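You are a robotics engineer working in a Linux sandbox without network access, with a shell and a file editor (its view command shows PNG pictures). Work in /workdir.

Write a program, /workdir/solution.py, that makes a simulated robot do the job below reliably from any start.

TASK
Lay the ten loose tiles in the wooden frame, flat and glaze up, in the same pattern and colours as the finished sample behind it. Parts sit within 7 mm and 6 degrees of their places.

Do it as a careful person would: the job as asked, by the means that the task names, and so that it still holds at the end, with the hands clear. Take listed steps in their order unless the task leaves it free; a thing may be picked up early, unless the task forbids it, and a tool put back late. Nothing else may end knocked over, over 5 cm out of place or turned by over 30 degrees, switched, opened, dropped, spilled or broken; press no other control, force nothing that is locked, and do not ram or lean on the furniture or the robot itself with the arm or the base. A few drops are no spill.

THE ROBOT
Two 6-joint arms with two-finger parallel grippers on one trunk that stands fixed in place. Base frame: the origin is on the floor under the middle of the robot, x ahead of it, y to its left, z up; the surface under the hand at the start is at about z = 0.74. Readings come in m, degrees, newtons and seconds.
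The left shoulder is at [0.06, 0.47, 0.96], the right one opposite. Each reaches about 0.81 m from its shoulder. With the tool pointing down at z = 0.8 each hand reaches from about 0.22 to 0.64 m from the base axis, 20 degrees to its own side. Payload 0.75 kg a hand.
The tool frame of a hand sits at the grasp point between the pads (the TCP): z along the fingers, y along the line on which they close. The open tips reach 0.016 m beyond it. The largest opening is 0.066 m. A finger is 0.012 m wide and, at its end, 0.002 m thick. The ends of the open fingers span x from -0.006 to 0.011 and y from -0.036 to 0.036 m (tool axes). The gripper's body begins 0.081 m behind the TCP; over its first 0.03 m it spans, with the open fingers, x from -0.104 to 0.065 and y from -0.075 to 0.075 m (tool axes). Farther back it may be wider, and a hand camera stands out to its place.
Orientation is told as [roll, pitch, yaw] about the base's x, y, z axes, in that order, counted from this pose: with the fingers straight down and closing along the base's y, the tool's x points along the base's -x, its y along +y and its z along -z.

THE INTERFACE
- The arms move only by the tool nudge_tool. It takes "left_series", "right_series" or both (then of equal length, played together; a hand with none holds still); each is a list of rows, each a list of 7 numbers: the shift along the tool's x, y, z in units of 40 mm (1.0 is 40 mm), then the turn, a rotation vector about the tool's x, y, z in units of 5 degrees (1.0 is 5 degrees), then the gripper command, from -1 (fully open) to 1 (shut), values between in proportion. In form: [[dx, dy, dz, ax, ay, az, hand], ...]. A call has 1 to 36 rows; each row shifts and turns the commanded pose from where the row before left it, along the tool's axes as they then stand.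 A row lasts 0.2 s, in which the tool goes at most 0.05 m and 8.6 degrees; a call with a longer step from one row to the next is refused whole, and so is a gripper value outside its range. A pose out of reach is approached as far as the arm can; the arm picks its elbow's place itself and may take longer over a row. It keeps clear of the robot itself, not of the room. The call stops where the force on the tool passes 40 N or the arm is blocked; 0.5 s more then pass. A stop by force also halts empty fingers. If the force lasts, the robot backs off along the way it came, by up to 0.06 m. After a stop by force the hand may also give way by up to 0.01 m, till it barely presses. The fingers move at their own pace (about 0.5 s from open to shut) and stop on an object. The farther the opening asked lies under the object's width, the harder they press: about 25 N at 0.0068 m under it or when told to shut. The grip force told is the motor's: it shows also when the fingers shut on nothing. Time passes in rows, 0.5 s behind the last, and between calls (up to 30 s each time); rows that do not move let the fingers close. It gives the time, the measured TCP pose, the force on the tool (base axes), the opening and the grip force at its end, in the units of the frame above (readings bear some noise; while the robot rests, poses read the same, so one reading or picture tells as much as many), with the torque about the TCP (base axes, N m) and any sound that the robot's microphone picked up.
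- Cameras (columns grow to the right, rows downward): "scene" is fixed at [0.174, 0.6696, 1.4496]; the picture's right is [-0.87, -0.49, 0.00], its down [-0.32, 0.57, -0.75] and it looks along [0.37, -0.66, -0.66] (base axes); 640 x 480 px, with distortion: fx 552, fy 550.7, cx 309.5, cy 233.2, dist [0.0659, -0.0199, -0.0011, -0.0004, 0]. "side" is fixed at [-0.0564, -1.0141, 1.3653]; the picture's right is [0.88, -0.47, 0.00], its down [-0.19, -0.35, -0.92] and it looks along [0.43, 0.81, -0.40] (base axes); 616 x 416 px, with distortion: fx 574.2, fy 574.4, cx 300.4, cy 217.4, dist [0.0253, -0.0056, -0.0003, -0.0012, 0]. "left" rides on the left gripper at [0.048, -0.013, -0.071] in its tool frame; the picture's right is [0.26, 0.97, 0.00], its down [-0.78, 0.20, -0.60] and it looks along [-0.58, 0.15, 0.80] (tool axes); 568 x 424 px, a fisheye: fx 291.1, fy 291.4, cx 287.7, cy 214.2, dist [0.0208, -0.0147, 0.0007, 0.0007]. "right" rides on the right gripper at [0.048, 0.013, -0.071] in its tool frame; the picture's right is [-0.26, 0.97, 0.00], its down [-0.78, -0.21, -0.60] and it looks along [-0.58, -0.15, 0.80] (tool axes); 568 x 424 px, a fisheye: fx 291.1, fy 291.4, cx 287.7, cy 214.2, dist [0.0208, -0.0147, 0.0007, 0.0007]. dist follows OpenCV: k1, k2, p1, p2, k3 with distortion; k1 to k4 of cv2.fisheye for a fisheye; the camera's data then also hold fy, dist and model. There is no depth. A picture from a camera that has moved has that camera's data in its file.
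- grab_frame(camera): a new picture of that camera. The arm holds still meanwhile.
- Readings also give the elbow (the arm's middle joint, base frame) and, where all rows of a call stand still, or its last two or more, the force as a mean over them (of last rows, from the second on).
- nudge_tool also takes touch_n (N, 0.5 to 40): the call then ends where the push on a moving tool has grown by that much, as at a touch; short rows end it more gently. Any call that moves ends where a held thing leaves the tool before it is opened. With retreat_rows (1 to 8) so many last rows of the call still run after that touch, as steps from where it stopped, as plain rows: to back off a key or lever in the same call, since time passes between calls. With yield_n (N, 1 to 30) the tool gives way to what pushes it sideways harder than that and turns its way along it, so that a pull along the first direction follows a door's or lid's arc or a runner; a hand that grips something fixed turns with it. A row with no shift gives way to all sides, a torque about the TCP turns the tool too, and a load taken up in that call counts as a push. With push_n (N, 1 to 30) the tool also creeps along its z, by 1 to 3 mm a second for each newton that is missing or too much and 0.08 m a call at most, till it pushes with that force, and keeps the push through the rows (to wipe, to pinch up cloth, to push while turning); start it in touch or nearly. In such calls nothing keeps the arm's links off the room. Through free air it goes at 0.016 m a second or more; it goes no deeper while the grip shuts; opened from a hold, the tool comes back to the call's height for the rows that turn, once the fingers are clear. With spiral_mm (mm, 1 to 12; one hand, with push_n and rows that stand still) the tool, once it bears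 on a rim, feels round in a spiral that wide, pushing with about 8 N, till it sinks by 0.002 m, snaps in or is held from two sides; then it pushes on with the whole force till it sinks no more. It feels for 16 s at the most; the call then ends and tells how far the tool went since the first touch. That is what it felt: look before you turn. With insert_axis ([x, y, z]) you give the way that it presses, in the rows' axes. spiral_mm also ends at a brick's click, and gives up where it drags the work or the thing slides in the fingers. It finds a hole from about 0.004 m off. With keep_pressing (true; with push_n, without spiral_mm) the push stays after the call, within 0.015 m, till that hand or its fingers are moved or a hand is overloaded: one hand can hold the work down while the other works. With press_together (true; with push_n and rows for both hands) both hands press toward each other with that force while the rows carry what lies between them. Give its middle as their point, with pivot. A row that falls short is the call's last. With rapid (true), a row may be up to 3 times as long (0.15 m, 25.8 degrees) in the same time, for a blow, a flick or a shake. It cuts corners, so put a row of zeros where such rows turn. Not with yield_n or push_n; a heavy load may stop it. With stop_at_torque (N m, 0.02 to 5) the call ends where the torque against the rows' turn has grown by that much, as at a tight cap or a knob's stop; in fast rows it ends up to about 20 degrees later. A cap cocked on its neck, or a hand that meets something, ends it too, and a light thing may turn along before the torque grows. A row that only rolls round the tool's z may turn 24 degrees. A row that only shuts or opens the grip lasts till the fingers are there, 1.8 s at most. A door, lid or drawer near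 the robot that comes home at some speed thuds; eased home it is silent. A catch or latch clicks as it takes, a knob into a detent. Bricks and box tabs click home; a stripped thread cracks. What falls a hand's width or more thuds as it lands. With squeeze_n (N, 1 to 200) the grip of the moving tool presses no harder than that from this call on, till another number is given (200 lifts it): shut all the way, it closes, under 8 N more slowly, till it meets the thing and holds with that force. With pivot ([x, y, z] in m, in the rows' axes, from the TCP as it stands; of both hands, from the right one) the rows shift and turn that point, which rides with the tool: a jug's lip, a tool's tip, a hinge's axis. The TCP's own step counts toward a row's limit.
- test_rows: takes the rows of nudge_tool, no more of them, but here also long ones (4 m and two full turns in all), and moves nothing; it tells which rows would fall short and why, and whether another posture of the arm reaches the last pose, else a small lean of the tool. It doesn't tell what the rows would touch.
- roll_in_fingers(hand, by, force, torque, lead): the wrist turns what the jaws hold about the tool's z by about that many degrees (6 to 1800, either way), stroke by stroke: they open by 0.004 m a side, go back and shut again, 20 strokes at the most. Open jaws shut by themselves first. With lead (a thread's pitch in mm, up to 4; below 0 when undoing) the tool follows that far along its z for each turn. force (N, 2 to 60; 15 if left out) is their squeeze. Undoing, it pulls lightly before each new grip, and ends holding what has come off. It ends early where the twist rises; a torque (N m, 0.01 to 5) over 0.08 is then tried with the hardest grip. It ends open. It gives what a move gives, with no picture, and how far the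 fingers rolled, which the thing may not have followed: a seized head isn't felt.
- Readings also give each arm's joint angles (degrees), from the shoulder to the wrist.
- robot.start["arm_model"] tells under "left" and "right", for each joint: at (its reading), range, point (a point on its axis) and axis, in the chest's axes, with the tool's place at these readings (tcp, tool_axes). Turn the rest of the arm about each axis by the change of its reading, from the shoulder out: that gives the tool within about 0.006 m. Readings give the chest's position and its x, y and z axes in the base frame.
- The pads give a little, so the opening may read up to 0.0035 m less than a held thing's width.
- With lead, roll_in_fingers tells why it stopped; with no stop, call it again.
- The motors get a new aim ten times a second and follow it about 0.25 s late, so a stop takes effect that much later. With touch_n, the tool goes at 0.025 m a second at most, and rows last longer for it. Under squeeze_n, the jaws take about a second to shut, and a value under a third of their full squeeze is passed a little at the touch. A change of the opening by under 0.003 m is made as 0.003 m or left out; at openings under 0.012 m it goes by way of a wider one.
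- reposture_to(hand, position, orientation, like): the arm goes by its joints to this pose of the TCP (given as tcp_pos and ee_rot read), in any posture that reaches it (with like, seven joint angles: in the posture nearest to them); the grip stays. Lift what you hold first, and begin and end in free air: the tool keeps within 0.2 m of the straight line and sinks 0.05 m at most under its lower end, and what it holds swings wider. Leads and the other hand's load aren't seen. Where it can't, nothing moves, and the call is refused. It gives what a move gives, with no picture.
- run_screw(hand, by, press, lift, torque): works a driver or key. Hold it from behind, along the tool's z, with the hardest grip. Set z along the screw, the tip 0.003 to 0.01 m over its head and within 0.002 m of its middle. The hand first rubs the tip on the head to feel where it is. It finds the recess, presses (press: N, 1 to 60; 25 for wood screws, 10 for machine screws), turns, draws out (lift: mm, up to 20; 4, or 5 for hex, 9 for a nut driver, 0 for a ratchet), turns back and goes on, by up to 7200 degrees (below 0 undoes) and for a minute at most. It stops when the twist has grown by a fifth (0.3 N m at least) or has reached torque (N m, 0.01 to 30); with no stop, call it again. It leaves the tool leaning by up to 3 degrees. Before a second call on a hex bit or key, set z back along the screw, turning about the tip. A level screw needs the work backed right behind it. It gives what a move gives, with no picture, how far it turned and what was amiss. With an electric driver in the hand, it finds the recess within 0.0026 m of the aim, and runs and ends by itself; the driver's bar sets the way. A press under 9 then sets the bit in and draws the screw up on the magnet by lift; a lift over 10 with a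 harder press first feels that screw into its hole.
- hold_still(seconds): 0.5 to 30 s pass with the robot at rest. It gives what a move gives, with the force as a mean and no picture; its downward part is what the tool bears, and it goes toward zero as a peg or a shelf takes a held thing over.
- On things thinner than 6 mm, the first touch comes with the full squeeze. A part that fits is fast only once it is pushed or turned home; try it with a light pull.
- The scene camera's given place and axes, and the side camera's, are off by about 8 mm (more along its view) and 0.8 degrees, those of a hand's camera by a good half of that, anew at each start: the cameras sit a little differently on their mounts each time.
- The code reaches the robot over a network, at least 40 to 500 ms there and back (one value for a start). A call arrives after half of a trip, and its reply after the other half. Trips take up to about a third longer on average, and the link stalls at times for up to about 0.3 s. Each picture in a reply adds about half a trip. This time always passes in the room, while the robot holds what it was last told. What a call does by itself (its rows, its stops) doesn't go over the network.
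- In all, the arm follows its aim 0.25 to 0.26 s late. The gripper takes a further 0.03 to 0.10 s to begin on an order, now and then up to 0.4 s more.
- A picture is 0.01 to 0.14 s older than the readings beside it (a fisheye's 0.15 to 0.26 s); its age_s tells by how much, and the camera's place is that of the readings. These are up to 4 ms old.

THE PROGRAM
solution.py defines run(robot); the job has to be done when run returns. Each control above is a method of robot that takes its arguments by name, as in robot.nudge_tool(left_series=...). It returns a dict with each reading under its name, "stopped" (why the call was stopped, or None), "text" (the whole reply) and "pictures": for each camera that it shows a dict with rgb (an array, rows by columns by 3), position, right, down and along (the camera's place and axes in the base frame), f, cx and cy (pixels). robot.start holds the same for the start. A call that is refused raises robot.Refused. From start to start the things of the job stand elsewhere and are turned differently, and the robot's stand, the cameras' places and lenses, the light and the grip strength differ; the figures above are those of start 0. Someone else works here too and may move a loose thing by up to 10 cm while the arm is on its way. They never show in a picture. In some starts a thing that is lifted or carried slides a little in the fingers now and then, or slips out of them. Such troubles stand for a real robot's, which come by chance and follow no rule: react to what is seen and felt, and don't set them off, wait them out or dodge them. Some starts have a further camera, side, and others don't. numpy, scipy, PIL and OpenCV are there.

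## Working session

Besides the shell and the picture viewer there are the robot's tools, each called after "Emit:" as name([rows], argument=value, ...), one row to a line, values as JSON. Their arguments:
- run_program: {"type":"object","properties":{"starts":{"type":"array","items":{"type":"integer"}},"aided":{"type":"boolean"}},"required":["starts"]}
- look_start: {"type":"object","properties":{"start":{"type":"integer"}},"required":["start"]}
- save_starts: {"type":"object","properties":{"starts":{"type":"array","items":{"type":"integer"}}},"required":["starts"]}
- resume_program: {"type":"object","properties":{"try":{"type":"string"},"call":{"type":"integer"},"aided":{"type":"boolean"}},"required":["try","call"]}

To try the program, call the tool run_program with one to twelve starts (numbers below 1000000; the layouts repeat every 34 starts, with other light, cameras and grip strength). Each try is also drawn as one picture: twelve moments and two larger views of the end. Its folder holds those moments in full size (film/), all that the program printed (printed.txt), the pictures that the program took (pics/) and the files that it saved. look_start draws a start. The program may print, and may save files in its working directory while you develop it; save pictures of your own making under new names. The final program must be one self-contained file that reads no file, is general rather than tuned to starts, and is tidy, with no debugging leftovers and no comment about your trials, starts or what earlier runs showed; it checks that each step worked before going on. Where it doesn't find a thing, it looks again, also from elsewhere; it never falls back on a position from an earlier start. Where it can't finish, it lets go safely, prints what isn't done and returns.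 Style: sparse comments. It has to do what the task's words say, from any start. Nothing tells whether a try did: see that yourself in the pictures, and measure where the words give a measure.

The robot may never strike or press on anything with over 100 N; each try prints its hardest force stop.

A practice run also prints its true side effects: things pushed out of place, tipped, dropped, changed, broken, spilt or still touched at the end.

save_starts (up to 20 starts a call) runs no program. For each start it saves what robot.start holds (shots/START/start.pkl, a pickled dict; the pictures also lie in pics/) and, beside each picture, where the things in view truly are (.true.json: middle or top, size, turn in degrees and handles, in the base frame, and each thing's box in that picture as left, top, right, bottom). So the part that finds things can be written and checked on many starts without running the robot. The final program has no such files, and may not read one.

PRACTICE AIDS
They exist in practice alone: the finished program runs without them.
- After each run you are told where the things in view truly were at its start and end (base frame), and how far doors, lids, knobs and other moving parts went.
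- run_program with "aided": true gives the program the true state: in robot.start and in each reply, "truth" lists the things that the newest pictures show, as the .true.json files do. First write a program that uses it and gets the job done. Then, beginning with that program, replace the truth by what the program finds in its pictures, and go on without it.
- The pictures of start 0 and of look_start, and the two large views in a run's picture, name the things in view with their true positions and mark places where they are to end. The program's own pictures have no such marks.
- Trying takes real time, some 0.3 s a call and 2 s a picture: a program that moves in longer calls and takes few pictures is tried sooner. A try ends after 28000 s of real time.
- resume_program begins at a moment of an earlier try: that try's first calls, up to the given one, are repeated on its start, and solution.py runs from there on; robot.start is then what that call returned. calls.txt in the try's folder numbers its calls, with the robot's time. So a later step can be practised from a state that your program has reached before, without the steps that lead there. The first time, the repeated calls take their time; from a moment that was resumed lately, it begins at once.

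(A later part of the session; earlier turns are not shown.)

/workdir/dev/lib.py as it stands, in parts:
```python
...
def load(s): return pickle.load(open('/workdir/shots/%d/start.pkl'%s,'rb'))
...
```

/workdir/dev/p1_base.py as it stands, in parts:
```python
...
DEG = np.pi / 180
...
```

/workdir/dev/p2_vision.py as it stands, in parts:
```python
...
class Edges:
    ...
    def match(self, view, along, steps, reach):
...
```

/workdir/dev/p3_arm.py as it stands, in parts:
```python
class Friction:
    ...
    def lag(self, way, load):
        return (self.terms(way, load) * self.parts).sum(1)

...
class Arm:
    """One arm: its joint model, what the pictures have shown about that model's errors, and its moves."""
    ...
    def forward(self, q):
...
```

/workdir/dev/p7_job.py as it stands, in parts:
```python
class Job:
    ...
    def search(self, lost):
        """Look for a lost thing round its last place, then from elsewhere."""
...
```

```bash
cd /workdir/dev; cat > lagT.py <<'E'
from lib import *
import re,ast,glob
class Rb: start=load(0)
arms={h:Arm(Rb,h) for h in('left','right')}
for run in sorted(glob.glob('/workdir/runs/017_start*'))[:12]:
    Q={}; anch={'left':9999,'right':9999}
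    for l in open(run+'/replies.txt'):
        m=re.match(r"#(\d+) nudge_tool \{'(\w+)_series",l)
        if m: Q[int(m[1])]=np.array(ast.literal_eval(re.search(m[2]+r"_joint angles: (\[.*?\])",l)[1]))[[0,1,3,4,5,6]]*DEG
        m=re.match(r"#(\d+) reposture_to \{'hand': '(\w+)'",l)
        if m: anch[m[2]]=min(anch[m[2]],int(m[1]))
    for h,a in arms.items():
        X=[];Y=[];W=[]
        for l in open(run+'/moves.txt'):
            m=re.match(r'(\d+) (\w) (\d) dq (\[.*?\]) miss (\[.*?\]) lag (\[.*?\]) mm (\[.*?\])',l)
            if not(m and m[2]==h[0] and m[3]=='1' and int(m[1]) in Q and int(m[1])<anch[h]-2): continue
            q=Q[int(m[1])]; dq=np.array(ast.literal_eval(m[4])); lag=np.array(ast.literal_eval(m[6]))
            if np.abs(dq).max()>12 or abs(q[4])<15*DEG: continue
            p,R,ax,pv=a.forward(q); J=np.vstack([np.cross(ax,[0.55,0,0.8]-pv).T,ax.T]); Ji=np.linalg.inv(J)*([0.001/DEG]*3+[1]*3)
            ld=a.load(q)
            for j in range(3):
                if abs(dq[j])<0.1: continue
                x=np.zeros(10); x[j]=np.sign(dq[j])*(ld if j==1 else 1); x[3]=ld*(j==1); x[4:]=Ji[j]
                X.append(x); Y.append(lag[j]); W.append([5,1.5,1][j])
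        X,Y,W=map(np.array,(X,Y,W))
        if len(Y)<40: continue
        out=[]
        for cols in(slice(0,4),slice(0,10)):
            A=X[:,cols]*W[:,None]; n=A.shape[1]; reg=np.diag(np.r_[[0.01]*4,[0.03]*3,[0.3]*3][:n])
            c=np.linalg.lstsq(np.vstack([A,reg]),np.r_[Y*W,np.zeros(n)],rcond=None)[0]; r=Y-X[:,cols]@c
            out.append([np.sqrt((r[W==w]**2).mean()) for w in(5,1.5,1)])
        print(run[-7:],h[0],len(Y),np.array(out[0]),np.array(out[1]),c[:4],'T',c[4:])
E
python3 lagT.py
```

```text
start12 l 112 [0.07 0.21 0.36] [0.06 0.18 0.27] [-0.11 -1.   -0.35  2.03] T [ 3.4  -3.41 16.49 -1.1  -1.21  0.12]
start12 r 105 [0.11 0.3  0.66] [0.09 0.25 0.37] [-0.11 -0.92 -0.45  1.23] T [ 1.4   2.3   6.91  0.52 -0.21 -0.05]
start15 l 122 [0.12 0.3  1.  ] [0.07 0.2  0.4 ] [-0.13 -0.96 -0.4   1.3 ] T [ 2.52 -2.18  5.59 -0.16 -0.36  0.16]
start15 r 101 [0.16 0.2  0.67] [0.08 0.15 0.3 ] [-0.18 -0.93 -0.31  1.72] T [ 6.    2.09 14.88  0.86 -1.46 -0.05]
start17 l 96 [0.11 0.27 0.58] [0.1  0.21 0.35] [-0.14 -1.   -0.36  1.57] T [ 1.57 -2.11 10.18 -0.5  -0.3   0.  ]
start17 r 96 [0.12 0.37 0.71] [0.11 0.26 0.32] [-0.16 -0.9  -0.32  1.3 ] T [ 1.68  2.05  9.08  0.54 -0.23  0.1 ]
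start18 l 148 [0.12 0.25 0.59] [0.09 0.24 0.39] [-0.18 -1.07 -0.42  1.22] T [ 0.67 -1.6   6.93 -0.61  0.37  0.24]
start18 r 93 [0.15 0.37 0.88] [0.1  0.22 0.35] [-0.06 -0.93 -0.36  2.33] T [ 7.31  0.97 18.76  0.58 -1.94  0.11]
start19 l 117 [0.18 0.33 0.4 ] [0.1  0.26 0.29] [-0.15 -0.87 -0.35  1.93] T [ 1.13 -4.63 17.16 -1.   -0.67 -0.15]
start19 r 74 [0.1 0.4 1. ] [0.06 0.22 0.42] [-0.12 -0.94 -0.4   1.65] T [ 4.71  2.41 13.04  0.45 -1.27 -0.06]
start20 l 154 [0.15 0.46 1.11] [0.09 0.26 0.54] [-0.15 -0.96 -0.31  1.91] T [ 2.23 -3.68 14.53 -0.69 -0.81 -0.33]
start20 r 96 [0.17 0.29 0.84] [0.07 0.16 0.31] [-0.09 -0.97 -0.46  1.78] T [ 2.24  4.97 14.19  1.04 -0.78  0.15]
start21 l 137 [0.1  0.17 0.3 ] [0.09 0.14 0.25] [-0.13 -1.03 -0.43  1.49] T [ 0.2  -2.12 10.2  -0.7  -0.2   0.03]
start21 r 101 [0.14 0.33 0.98] [0.11 0.2  0.34] [-0.11 -1.   -0.32  1.6 ] T [ 2.74  3.42 12.08  0.95 -0.44  0.  ]
start22 l 178 [0.13 0.24 0.39] [0.09 0.2  0.27] [-0.21 -0.92 -0.27  1.14] T [ 0.49 -1.85  6.3  -0.66  0.11 -0.02]
start22 r 93 [0.1  0.31 0.6 ] [0.06 0.26 0.28] [-0.15 -0.9  -0.33  1.34] T [ 3.83  1.06  8.66  0.41 -0.74 -0.15]
start23 l 151 [0.11 0.25 0.81] [0.09 0.22 0.41] [-0.17 -0.96 -0.26  1.29] T [ 2.47 -2.56  8.26 -0.53 -0.42  0.04]
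start23 r 133 [0.15 0.34 0.46] [0.11 0.3  0.43] [-0.14 -1.01 -0.32  0.24] T [-4.08 -0.42 -5.63 -0.49  1.27  0.03]
start26 l 184 [0.18 0.21 0.49] [0.11 0.17 0.34] [-0.12 -0.96 -0.4   1.29] T [-1.42 -3.25  7.08 -0.48  0.18 -0.1 ]
start26 r 65 [0.12 0.29 0.89] [0.08 0.17 0.32] [-0.17 -1.01 -0.3   1.33] T [ 2.44  1.91  7.66  0.55 -0.1  -0.13]
```

```bash
cd /workdir/dev; ls; wc -l p*.py; cat b.sh; cat p1_base.py p3_arm.py
```

```text
__pycache__
b.sh
build.sh
cal1.py
cal2.py
cal3.py
cal4.py
chk1.py
chk2.py
chk3.py
col.py
d1.py
d2.py
dbg.py
disc.pkl
drift.py
e1.py
e2.py
e3.py
e4.py
e5.py
e6.py
e7.py
ed.py
ev.py
fing.py
fm.py
fr.pkl
fr1.py
fr2.py
fr3.py
h1.py
kin.py
lagT.py
lagq.py
lib.py
mkviews.py
mont.py
o.py
old
p1_base.py
p2_vision.py
p3_arm.py
p4_find.py
p5_world.py
p6_plan.py
p7_job.py
poses.pkl
rp.py
rp_base.pkl
rp_m1.pkl
rp_m2.pkl
rp_m3_0.05.pkl
rp_m3_0.1.pkl
rp_m3_0.2.pkl
rp_m4.pkl
rp_m5.pkl
rp_m5p.pkl
rp_m6.pkl
rp_m6p.pkl
rp_m7.pkl
rp_x.pkl
seg.sh
show.py
smp.py
smp2.py
smp3.py
sp.py
t_dbg.py
t_disc.py
t_find.py
t_plan.py
t_rep.py
t_smp.py
t_tip.py
t_tr.py
tips.py
tips2.py
v16
views.pkl
vis0.py
worst.py
x
  184 p1_base.py
  226 p2_vision.py
  256 p3_arm.py
  179 p4_find.py
  210 p5_world.py
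  331 p6_plan.py
  408 p7_job.py
 1794 total
#!/bin/bash
/workdir/dev/build.sh p1_base.py p2_vision.py p3_arm.py p4_find.py p5_world.py p6_plan.py p7_job.py "$@"; python3 -m py_compile /workdir/solution.py
import collections
import functools
import itertools

import cv2
import numpy as np
from scipy.optimize import linear_sum_assignment
from scipy.spatial.transform import Rotation

DEG = np.pi / 180
UP, LEVEL = np.array([0.0, 0.0, 1.0]), np.array([1.0, 1.0, 0.0])
CORNERS = np.array(list(itertools.product((-1, 1), repeat=3)))

# The kit, in metres.
TABLE_Z, BOARD_Z, FLOOR_Z, RAIL_Z = 0.740, 0.752, 0.764, 0.771
BOARD_HALF = np.array([0.16, 0.44, 0.006])
FRAME_OUT, FRAME_IN = 0.122, 0.1049
TILES, CELLS, PITCH, WIDTH, THICK = 10, 4, 0.052, 0.050, 0.010
COLOURS = ("white", "yellow", "green", "blue")
PAINT = {  # top face, side face
    "wood": [(190, 163, 122), (130, 105, 75)],
    "rail": [(135, 78, 45), (80, 45, 25)],
    "floor": [(145, 143, 138), (100, 98, 95)],
    "white": [(232, 232, 229), (182, 180, 176)],
    "yellow": [(215, 172, 55), (170, 128, 42)],
    "green": [(88, 135, 98), (52, 80, 57)],
    "blue": [(48, 80, 140), (33, 46, 82)],
}
GLAZES = np.array([[0.16, 0.68], [-0.22, 0.04], [-0.30, -0.48]])  # chroma of the colours after white
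WOOD = np.array([0.115, 0.22])
SAMPLE_SLOPE, SAMPLE_Z = 60 * DEG, 0.862
TIGHT, LOOSE = (0.0048, 3 * DEG), (0.006, 4.8 * DEG)  # a tile is laid within the first, and left alone within the second

# The hand, in its tool frame. TIP lies between the fingers' lowest corners when the tool leans.
TIP = np.array([0.0098, 0.0, 0.0157])
TOOL_DOWN = np.diag([-1.0, 1.0, -1.0])
OPEN, RELEASE = 0.066, 0.058
CARRY_Z = 0.803


class Upset(Exception):
    """A step did not go as planned; the job looks again and plans anew."""


class Stuck(Exception):
    """The job cannot be finished."""


def turn(v):
    return cv2.Rodrigues(np.asarray(v, float))[0]


def turn_of(R):
    return Rotation.from_matrix(R).as_rotvec()


def about_z(a):
    return Rotation.from_rotvec(np.multiply.outer(a, UP)).as_matrix() if np.ndim(a) else turn([0, 0, a])


def heading(a):
    return np.array([np.cos(a), np.sin(a), 0.0])


def bearing(v):
    return np.arctan2(v[1], v[0])


def wrap(a, period=2 * np.pi):
    return (a + period / 2) % period - period / 2


def leaning(azimuth, lean):
    """Tool axes with the fingers leaning out toward azimuth and closing on a level line."""
    return about_z(azimuth) @ turn([0, -lean, 0]) @ TOOL_DOWN


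def flat_root(shift, spin):
    """Root of the pose covariance of a thing that lies flat."""
    return np.eye(6)[:, [0, 1, 5]] * [shift, shift, spin]


def full_root(shift, spin):
    return np.diag([shift] * 3 + [spin] * 3)


@functools.cache
def hand_points(opening, pitch=0.0015):
    """Points on the fingers and on the gripper's body, in tool axes from TIP."""
    fingers = [(x, side * (opening / 2 + y), 0.016 - back)
               for back in np.r_[0:0.015:pitch, 0.015:0.06:4 * pitch] for side in (1, -1)
               for x in (-0.1 * back, 0.0105 + 0.29 * back) for y in (0, 0.0015 + 0.23 * back)]
    ends = [(x, side * (opening / 2 + 0.0015), 0.016) for x in np.arange(pitch / 2, 0.01, pitch / 2) for side in (1, -1)]
    body = [(x, y, -0.081) for x in (-0.104, 0.065) for y in np.linspace(-0.075, 0.075, 7)]
    return np.array(fingers + ends + body) - TIP


def gaps(points, boxes):
    """For each box (middle, axes, half sizes), how far each point stays beside or above it."""
    out = np.ones((len(boxes), *points.shape[:-1]))
    for i, (p, R, half) in enumerate(boxes):
        x, y, z = np.moveaxis((points - p) @ R, -1, 0)
        out[i] = np.maximum(np.maximum(np.abs(x) - half[0], np.abs(y) - half[1]), z - half[2])
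    return out


def clearance(points, boxes):
    """The least gap of each set of points to the boxes."""
    return gaps(points, boxes).min(axis=(0, -1), initial=1)


class Body:
    """A rigid thing made of boxes, each (middle, half sizes, paint) in the thing's own axes."""

    def __init__(self, p, yaw, parts):
        self.p, self.R, self.parts = np.array(p, float), about_z(yaw), parts
        self.carrier, self.fit, self.shown, self.missed = None, 0.0, 0, 0
        self.found = self.flat = True

    @property
    def yaw(self):
        return bearing(self.R[:, 0])

    @property
    def tilt(self):
        return np.arccos(min(self.R[2, 2], 1))

    def local(self, points):
        return (points - self.p) @ self.R

    def place(self, points):
        return self.p + points @ self.R.T

    def boxes(self):
        return [(self.place(middle), self.R, half) for middle, half, _ in self.parts]


class Tile(Body):
    def __init__(self, p, yaw, colour, cells):
        self.cells, self.hues = cells, np.zeros(len(COLOURS))
        self.half = np.array([WIDTH + (cells - 1) * PITCH, WIDTH, THICK]) / 2
        super().__init__(p, yaw, [(np.zeros(3), self.half, colour)])
        self.period = cells * np.pi / 2
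        self.corners = CORNERS * self.half
        ring = self.corners[[0, 2, 6, 4, 0]] * LEVEL
        self.rim = np.vstack([np.linspace(a, b, round(np.abs(a - b).max() / 0.005), False) for a, b in zip(ring, ring[1:])])

    @property
    def colour(self):
        return self.parts[0][2]

    def paint(self, hues):
        """Glare only ever pales a glaze, so the strongest hue seen counts."""
        self.hues = np.maximum(self.hues, hues)
        self.parts = [(np.zeros(3), self.half, COLOURS[self.hues.argmax()])]


class Frame(Body):
    def __init__(self, p, yaw):
        backer, rail, band = (FLOOR_Z - BOARD_Z) / 2, (RAIL_Z - FLOOR_Z) / 2, (FRAME_OUT - FRAME_IN) / 2
        parts = [(-UP * backer, np.array([FRAME_OUT, FRAME_OUT, backer]), "floor")]
        for k in range(4):
            half = [FRAME_OUT, band, rail] if k % 2 else [band, FRAME_OUT, rail]
            parts.append((heading(k * np.pi / 2) * (FRAME_IN + band) + UP * rail, np.array(half), "rail"))
        super().__init__([*p[:2], FLOOR_Z], yaw, parts)


class Slot:
    """A tile's place in the pattern, in the frame's axes."""

    def __init__(self, cells, colour):
        self.spots = np.array([divmod(cell, CELLS) for cell in cells])
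        self.cells, self.colour = len(cells), colour
        self.middle = np.r_[((CELLS - 1) / 2 - self.spots.mean(0)) * PITCH, THICK / 2]
        self.half = np.r_[WIDTH + np.ptp(self.spots, axis=0) * PITCH, THICK] / 2
        self.yaw = np.pi / 2 if self.half[1] > self.half[0] else 0.0
        self.tile, self.done, self.tries, self.widened = None, False, 0, []

    def __str__(self):
        return "the %s tile at row %d, column %d" % (self.colour, *self.spots[0] + 1)

    def borders(self, other, way):
        """Whether the other slot lies right beside this one, that way."""
        return other is not self and any((spot == other.spots).all(1).any() for spot in self.spots - np.round(way[:2]))
class Friction:
    """Per joint, the reading minus the command: a usual part, a part of this posture, and one by direction."""

    DRIFT = np.array([0.05, 0.2, 0.2, 0.1, 0.1, 0.1]) * DEG
    NOISE = np.array([0.03, 0.05, 0.08, 0.45, 0.45, 0.45]) * DEG

    def __init__(self):
        self.parts = np.array([[0, 0.45, 0, 0, 0, 0], np.zeros(6), [-0.1, -0.75, -0.25, -0.1, -0.1, -0.1]]).T * DEG
        doubt = np.array([[0.05, 0.3, 0.2, 0.1, 0.1, 0.1], self.DRIFT / DEG, [0.05, 0.3, 0.15, 0.1, 0.1, 0.1]]).T * DEG
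        self.doubt = doubt[:, :, None] ** 2 * np.eye(3)

    def lag(self, way, load):
        return (self.terms(way, load) * self.parts).sum(1)

    @staticmethod
    def terms(way, load):
        scale = np.array([1, load, 1, 1, 1, 1])
        return np.c_[scale, np.ones(6), way * scale]

    def travel(self, angle):
        keep = np.exp(-(angle + 0.3 * DEG) / (15 * DEG))
        self.parts[:, 1] *= keep
        self.doubt = self.doubt * np.outer([1, keep, 1], [1, keep, 1])
        self.doubt[:, 1, 1] += (1 - keep ** 2) * self.DRIFT ** 2

    def learn(self, way, load, lag, moved):
        h = self.terms(way, load)
        pull = (self.doubt @ h[..., None])[..., 0]
        gain = pull / ((pull * h).sum(1) + self.NOISE ** 2)[:, None] * moved[:, None]
        self.parts += gain * np.clip(lag - self.lag(way, load), -DEG, DEG)[:, None]
        self.doubt -= gain[:, :, None] * pull[:, None]


class Arm:
    """One arm: its joint model, what the pictures have shown about that model's errors, and its moves."""

    # Joint offsets, camera mount shift and turn, shift of the arm's base.
    DOUBT = np.r_[np.array([1.5, 1, 1, 4, 2, 4]) * DEG, [0.005] * 3, [0.5 * DEG] * 3, 0.014, 0.014, 0.004]
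    PLAY = np.r_[np.array([0.06, 0.06, 0.06, 0.15, 0.15, 0.15]) * DEG, np.zeros(9)]
    MARGIN = np.array([5, 0.7, 14, 5, 5, 5]) * DEG
    GIVE = np.array([0.15, 0.6, 0.7, 4, 4, 4]) * DEG

    def __init__(self, robot, name):
        self.robot, self.name = robot, name
        model = robot.start["arm_model"][name]
        self.joints = [i for i, (low, high) in enumerate(model["range"]) if high > low]
        axes, chest = np.array(robot.start["chest axes"]).T, np.array(robot.start["chest position"])
        self.zero = np.array(model["at"])[self.joints] * DEG
        self.low, self.high = np.array(model["range"])[self.joints].T * DEG + [self.MARGIN, -self.MARGIN]
        self.pivots = np.array(model["point"])[self.joints] @ axes.T + chest
        self.axes = np.array(model["axis"])[self.joints] @ axes.T
        self.axes /= np.linalg.norm(self.axes, axis=1)[:, None]
        self.home = (axes @ model["tcp"] + chest, Rotation.from_matrix(axes @ np.array(model["tool_axes"]).T).as_matrix())
        self.shoulder = self.pivots[1]
        self.side = np.sign(self.shoulder[1])
        self.hand = np.linalg.norm(self.home[0] - self.pivots[4])
        self.upper, self.fore = np.linalg.norm(np.diff(self.pivots[[1, 2, 4]], axis=0), axis=1)
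        elbow = self.forward(self.high)[3][2] - self.shoulder
        self.droop = np.arccos(elbow[2] / self.upper)
        self.error, self.doubt = np.zeros(15), np.diag(self.DOUBT ** 2)
        self.friction, self.grip, self.way, self.adrift = Friction(), OPEN, np.ones(6), False
        self.read(robot.start)
        self.command, self.aim = self.q, self.forward(self.q)[:2]
        view = View(robot.start["pictures"][name])
        self.mount = (self.aim[1].T @ (view.p - self.aim[0]), self.aim[1].T @ view.R)

    def forward(self, q):
        R, t, axes, pivots = np.eye(3), np.zeros(3), [], []
        for axis, pivot, angle in zip(self.axes, self.pivots, q - self.zero):
            axes.append(R @ axis)
            pivots.append(R @ pivot + t)
            Q = turn(axis * angle)
            t, R = t + R @ (pivot - Q @ pivot), R @ Q
        return R @ self.home[0] + t, R @ self.home[1], np.array(axes), np.array(pivots)

    def pose(self, q=None, error=None):
        """True place of TIP, true tool axes, and their Jacobian."""
        error = self.error if error is None else error
        p, R, axes, pivots = self.forward((self.q if q is None else q) + error[:6])
        p = p + R @ TIP
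        return p + error[12:], R, np.vstack([np.cross(axes, p - pivots).T, axes.T])

    @property
    def tip(self):
        return self.pose()[0]

    def camera(self, error=None):
        error = self.error if error is None else error
        p, R, _ = self.pose(error=error)
        return p + R @ (self.mount[0] + error[6:9] - TIP), R @ turn(error[9:12]) @ self.mount[1]

    def camera_slope(self):
        p, R = self.camera()
        moved = [self.camera(self.error + 1e-5 * d) for d in np.eye(15)]
        return np.array([np.r_[a - p, turn_of(B @ R.T)] for a, B in moved]).T * 1e5

    def sight(self, view):
        """Put a view at the camera's modelled pose; gives the root of that pose's covariance."""
        (p, R, _), (view.p, view.R) = self.pose(), self.camera()
        view.mask_hand(p + np.outer(np.linspace(-0.3, 0.3, 61), R[:, 1]))
        return np.c_[self.camera_slope() @ np.linalg.cholesky(self.doubt), full_root(0.0003, 0.08 * DEG)]

    def learn(self, moved, narrow=None):
        """Take over how far a picture moved the view that sight gave."""
        root = np.linalg.cholesky(self.doubt)
        self.error = self.error + root @ moved[:15]
        if narrow is not None:
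            self.doubt = root @ narrow[:15] @ narrow[:15].T @ root.T

    def learn_tip(self, seen):
        """Fit the camera's mount to where it sees TIP, given in the camera's axes."""
        arm = turn(self.error[9:12]) @ self.mount[1] @ seen
        slope = np.c_[np.zeros((3, 6)), np.eye(3), np.cross(np.eye(3), arm).T, np.zeros((3, 3))]
        gain = self.doubt @ slope.T @ np.linalg.inv(slope @ self.doubt @ slope.T + np.eye(3) * 0.0004 ** 2)
        self.error = self.error + gain @ (TIP - self.mount[0] - self.error[6:9] - arm)
        self.doubt = self.doubt - gain @ slope @ self.doubt

    def read(self, state):
        """Take the joint readings, refined by the TCP's, which are rounded apart from them."""
        self.state, self.gap = state, state[self.name + "_finger_gap"]
        q = np.array(state[self.name + "_joint angles"])[self.joints] * DEG
        R = Rotation.from_euler("xyz", state[self.name + "_ee_rot"], degrees=True).as_matrix() @ TOOL_DOWN
        p, Q, axes, pivots = self.forward(q)
        J = np.vstack([6 * np.cross(axes, p - pivots).T, axes.T])
        miss = np.r_[6 * (state[self.name + "_tcp_pos"] - p), turn_of(R @ Q.T)]
        self.q = q + np.linalg.solve(J.T @ J + np.eye(6), J.T @ miss)

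    def spare(self, tip, R):
        """How much reach is left at this pose; low down, the shoulder's limit cuts it short."""
        wrist = tip - self.error[12:] - R @ (TIP + UP * self.hand) - self.shoulder
        out, up = np.linalg.norm(wrist[..., :2], axis=-1), wrist[..., 2]
        tilt = np.minimum(np.arctan2(out, up), self.droop + self.error[1])
        return self.fore - np.hypot(out - self.upper * np.sin(tilt), up - self.upper * np.cos(tilt))

    def approach(self, tip, R, q, free):
        """Set the free joints, within their limits, for the tip's place first and the tool's turn second."""
        weight = np.array([1.0] * 3 + [0.02 if len(free) > 3 else 0] * 3)
        for _ in range(40):
            p, Q, J = self.pose(q)
            miss, joints = np.r_[tip - p, turn_of(R @ Q.T)] * weight, free
            for _ in range(2):
                A, step = J[:, joints] * weight[:, None], np.zeros(6)
                step[joints] = np.linalg.solve(A.T @ A + 1e-8 * np.eye(len(joints)), A.T @ miss)
                joints = [j for j in joints if not (q[j] <= self.low[j] and step[j] < 0 or q[j] >= self.high[j] and step[j] > 0)]
            q = np.clip(q + step * min(1, 0.4 / (np.abs(step).max() + 1e-12)), self.low, self.high)
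            if np.abs(step).max() < 1e-4:
                break
        return q

    def postures(self, tip, R):
        """The joint readings, for either bend of the wrist, that truly give this pose."""
        wrist = tip - R @ (TIP + UP * self.hand) - self.shoulder - self.error[12:]
        q = np.array([-self.side * bearing(wrist), 35 * DEG, 80 * DEG, 0, 0, 0]) - self.error[:6]
        for _ in range(12):
            _, _, axes, pivots = self.forward(q + self.error[:6])
            J = np.cross(axes[:3], pivots[4] - pivots[:3]).T
            step = np.linalg.solve(J.T @ J + 1e-7 * np.eye(3), J.T @ (wrist + self.shoulder - pivots[4]))
            q[:3] += step * min(1, 0.5 / (np.abs(step).max() + 1e-12))
            q[2] = max(q[2], self.low[2])
        _, Q, axes, _ = self.forward(q + self.error[:6])
        side = np.cross(axes[3], axes[4])
        basis = np.array([axes[3], axes[4], side]).T
        M = basis.T @ R @ Q.T @ basis
        found = []
        for sign in (1, -1):
            bend = [np.arctan2(sign * M[1, 0], -sign * M[2, 0]), sign * np.arccos(np.clip(M[0, 0], -1, 1)),
                    np.arctan2(sign * M[0, 1], sign * M[0, 2])]
            goal = self.approach(tip, R, wrap(q + np.r_[0, 0, 0, bend]), list(range(6)))
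            p, Q1, _ = self.pose(goal)
            if np.linalg.norm(p - tip) < 0.001 and np.linalg.norm(turn_of(Q1 @ R.T)) < 2 * DEG:
                found.append(goal)
        return found

    def route(self, tip, R, start, step=0.025):
        """Joint targets that take the tip along a straight line while the tool turns as evenly as it can to R."""
        p, R0, _ = self.pose(start)
        swing, options = turn_of(R @ R0.T), []
        for goal in self.postures(tip, R):
            n = int(max(np.linalg.norm(tip - p) / step, np.abs(goal - start).max() / (8 * DEG))) + 1
            path, q, worst = [], start, 0
            for s in np.arange(1, n) / n:
                Q = turn(swing * s) @ R0
                q = self.approach(p + (tip - p) * s, Q, np.r_[q[:3], start[3] + (goal[3] - start[3]) * s, q[4:]], [0, 1, 2, 4, 5])
                worst = max(worst, np.linalg.norm(turn_of(self.pose(q)[1] @ Q.T)))
                path.append(q)
            if np.abs(q - goal).max() > 40 * DEG:
                path = [self.approach(p + (tip - p) * s, R, start + (goal - start) * s, [0, 1, 2]) for s in np.arange(1, n) / n]
                worst += 60 * DEG
            options.append((worst + 0.03 * np.abs(goal - start).max() + 0.3 * max(abs(goal[3]) - 100 * DEG, 0), path + [goal]))
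        if not options:
            raise Upset("out of reach")
        return min(options, key=lambda option: option[0])[1]

    def line(self, tip, step=0.006):
        """Joint targets for a short straight move with the wrist at rest, as its joints stick and slip."""
        p, R, _ = self.pose()
        n = int(np.linalg.norm(tip - p) / step) + 1
        return [self.approach(p + (tip - p) * k / n, R, self.q, [0, 1, 2]) for k in range(1, n + 1)]

    def send(self, commands):
        """Play joint commands as rows of tool steps, splitting any that are too long."""
        squeeze = float(np.clip(1 - 2 * self.grip / OPEN, -1, 1))
        rows = []
        for command in commands:
            (p, R), (p1, R1) = self.aim, self.forward(command)[:2]
            spin = turn_of(R.T @ R1)
            n = int(max(np.linalg.norm(p1 - p) / 0.045, np.linalg.norm(spin) / (8 * DEG))) + 1
            for _ in range(n):
                rows.append([*map(float, np.r_[R.T @ (p1 - p) / 0.04, spin / (5 * DEG)] / n), squeeze])
                R = R @ turn(spin / n)
            self.command, self.aim = command, (p1, R1)
        for first in range(0, len(rows), 36):
            self.read(self.robot.nudge_tool(**{self.name + "_series": rows[first:first + 36]}))
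            if self.state["stopped"] or "out of reach" in self.state["text"]:
                self.command, self.aim, self.adrift = self.q, self.forward(self.q)[:2], True
                raise Upset(self.state["stopped"] or "the arm fell short")

    def anchor(self):
        """After a stop the commanded pose is unknown; a move to the present pose makes it known again."""
        pose = [self.state[self.name + key] for key in ("_tcp_pos", "_ee_rot", "_joint angles")]
        self.adrift = False
        self.read(self.robot.reposture_to(hand=self.name, position=pose[0], orientation=pose[1], like=pose[2]))
        self.command, self.aim = self.q, self.forward(self.q)[:2]

    def load(self, q):
        return np.linalg.norm((self.forward(q)[3][4] - self.shoulder)[:2]) / 0.55

    def trail(self):
        """How far the joints trail their commands, cut to what friction explains so that no push builds up."""
        low, high = np.sort([self.friction.lag(way, self.load(self.q)) for way in (1, -1)], axis=0)
        return np.clip(self.q - self.command, low - self.GIVE, high + self.GIVE)

    def follow(self, path, free=True):
        """Run through joint targets, leading each joint by its friction, and learn that friction in free air."""
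        travel = np.abs(path - self.q).max(0)
        self.friction.travel(travel[:3].max())
        self.doubt = self.doubt + np.diag(self.PLAY ** 2) * min(1, 0.1 + travel.max() / (20 * DEG))
        commands, before, lag, moved = [], self.q, self.trail(), np.zeros(6, bool)
        goes_on = travel < (0 if free else 1.5 * DEG)
        for q in path:
            moves = np.abs(q - before) > 0.03 * DEG
            goes_on &= ~moves | (np.sign(q - before) == self.way)
            self.way, moved = np.where(moves, np.sign(q - before), self.way), moved | moves
            lag = np.where(moves & ~goes_on, self.friction.lag(self.way, self.load(q)), lag)
            commands.append(q - lag)
            before = np.where(moves, q, before)
        self.send(commands + commands[-1:])
        if free:
            self.friction.learn(self.way, self.load(self.q), self.q - self.command, moved)

    def fingers(self, opening):
        """Ease off whatever the hand presses on, then open or shut it."""
        if np.abs(self.q - self.command - self.trail()).max() > 0.1 * DEG:
            self.send([self.q - self.trail()])
        self.grip = opening
        self.send([self.command])
```

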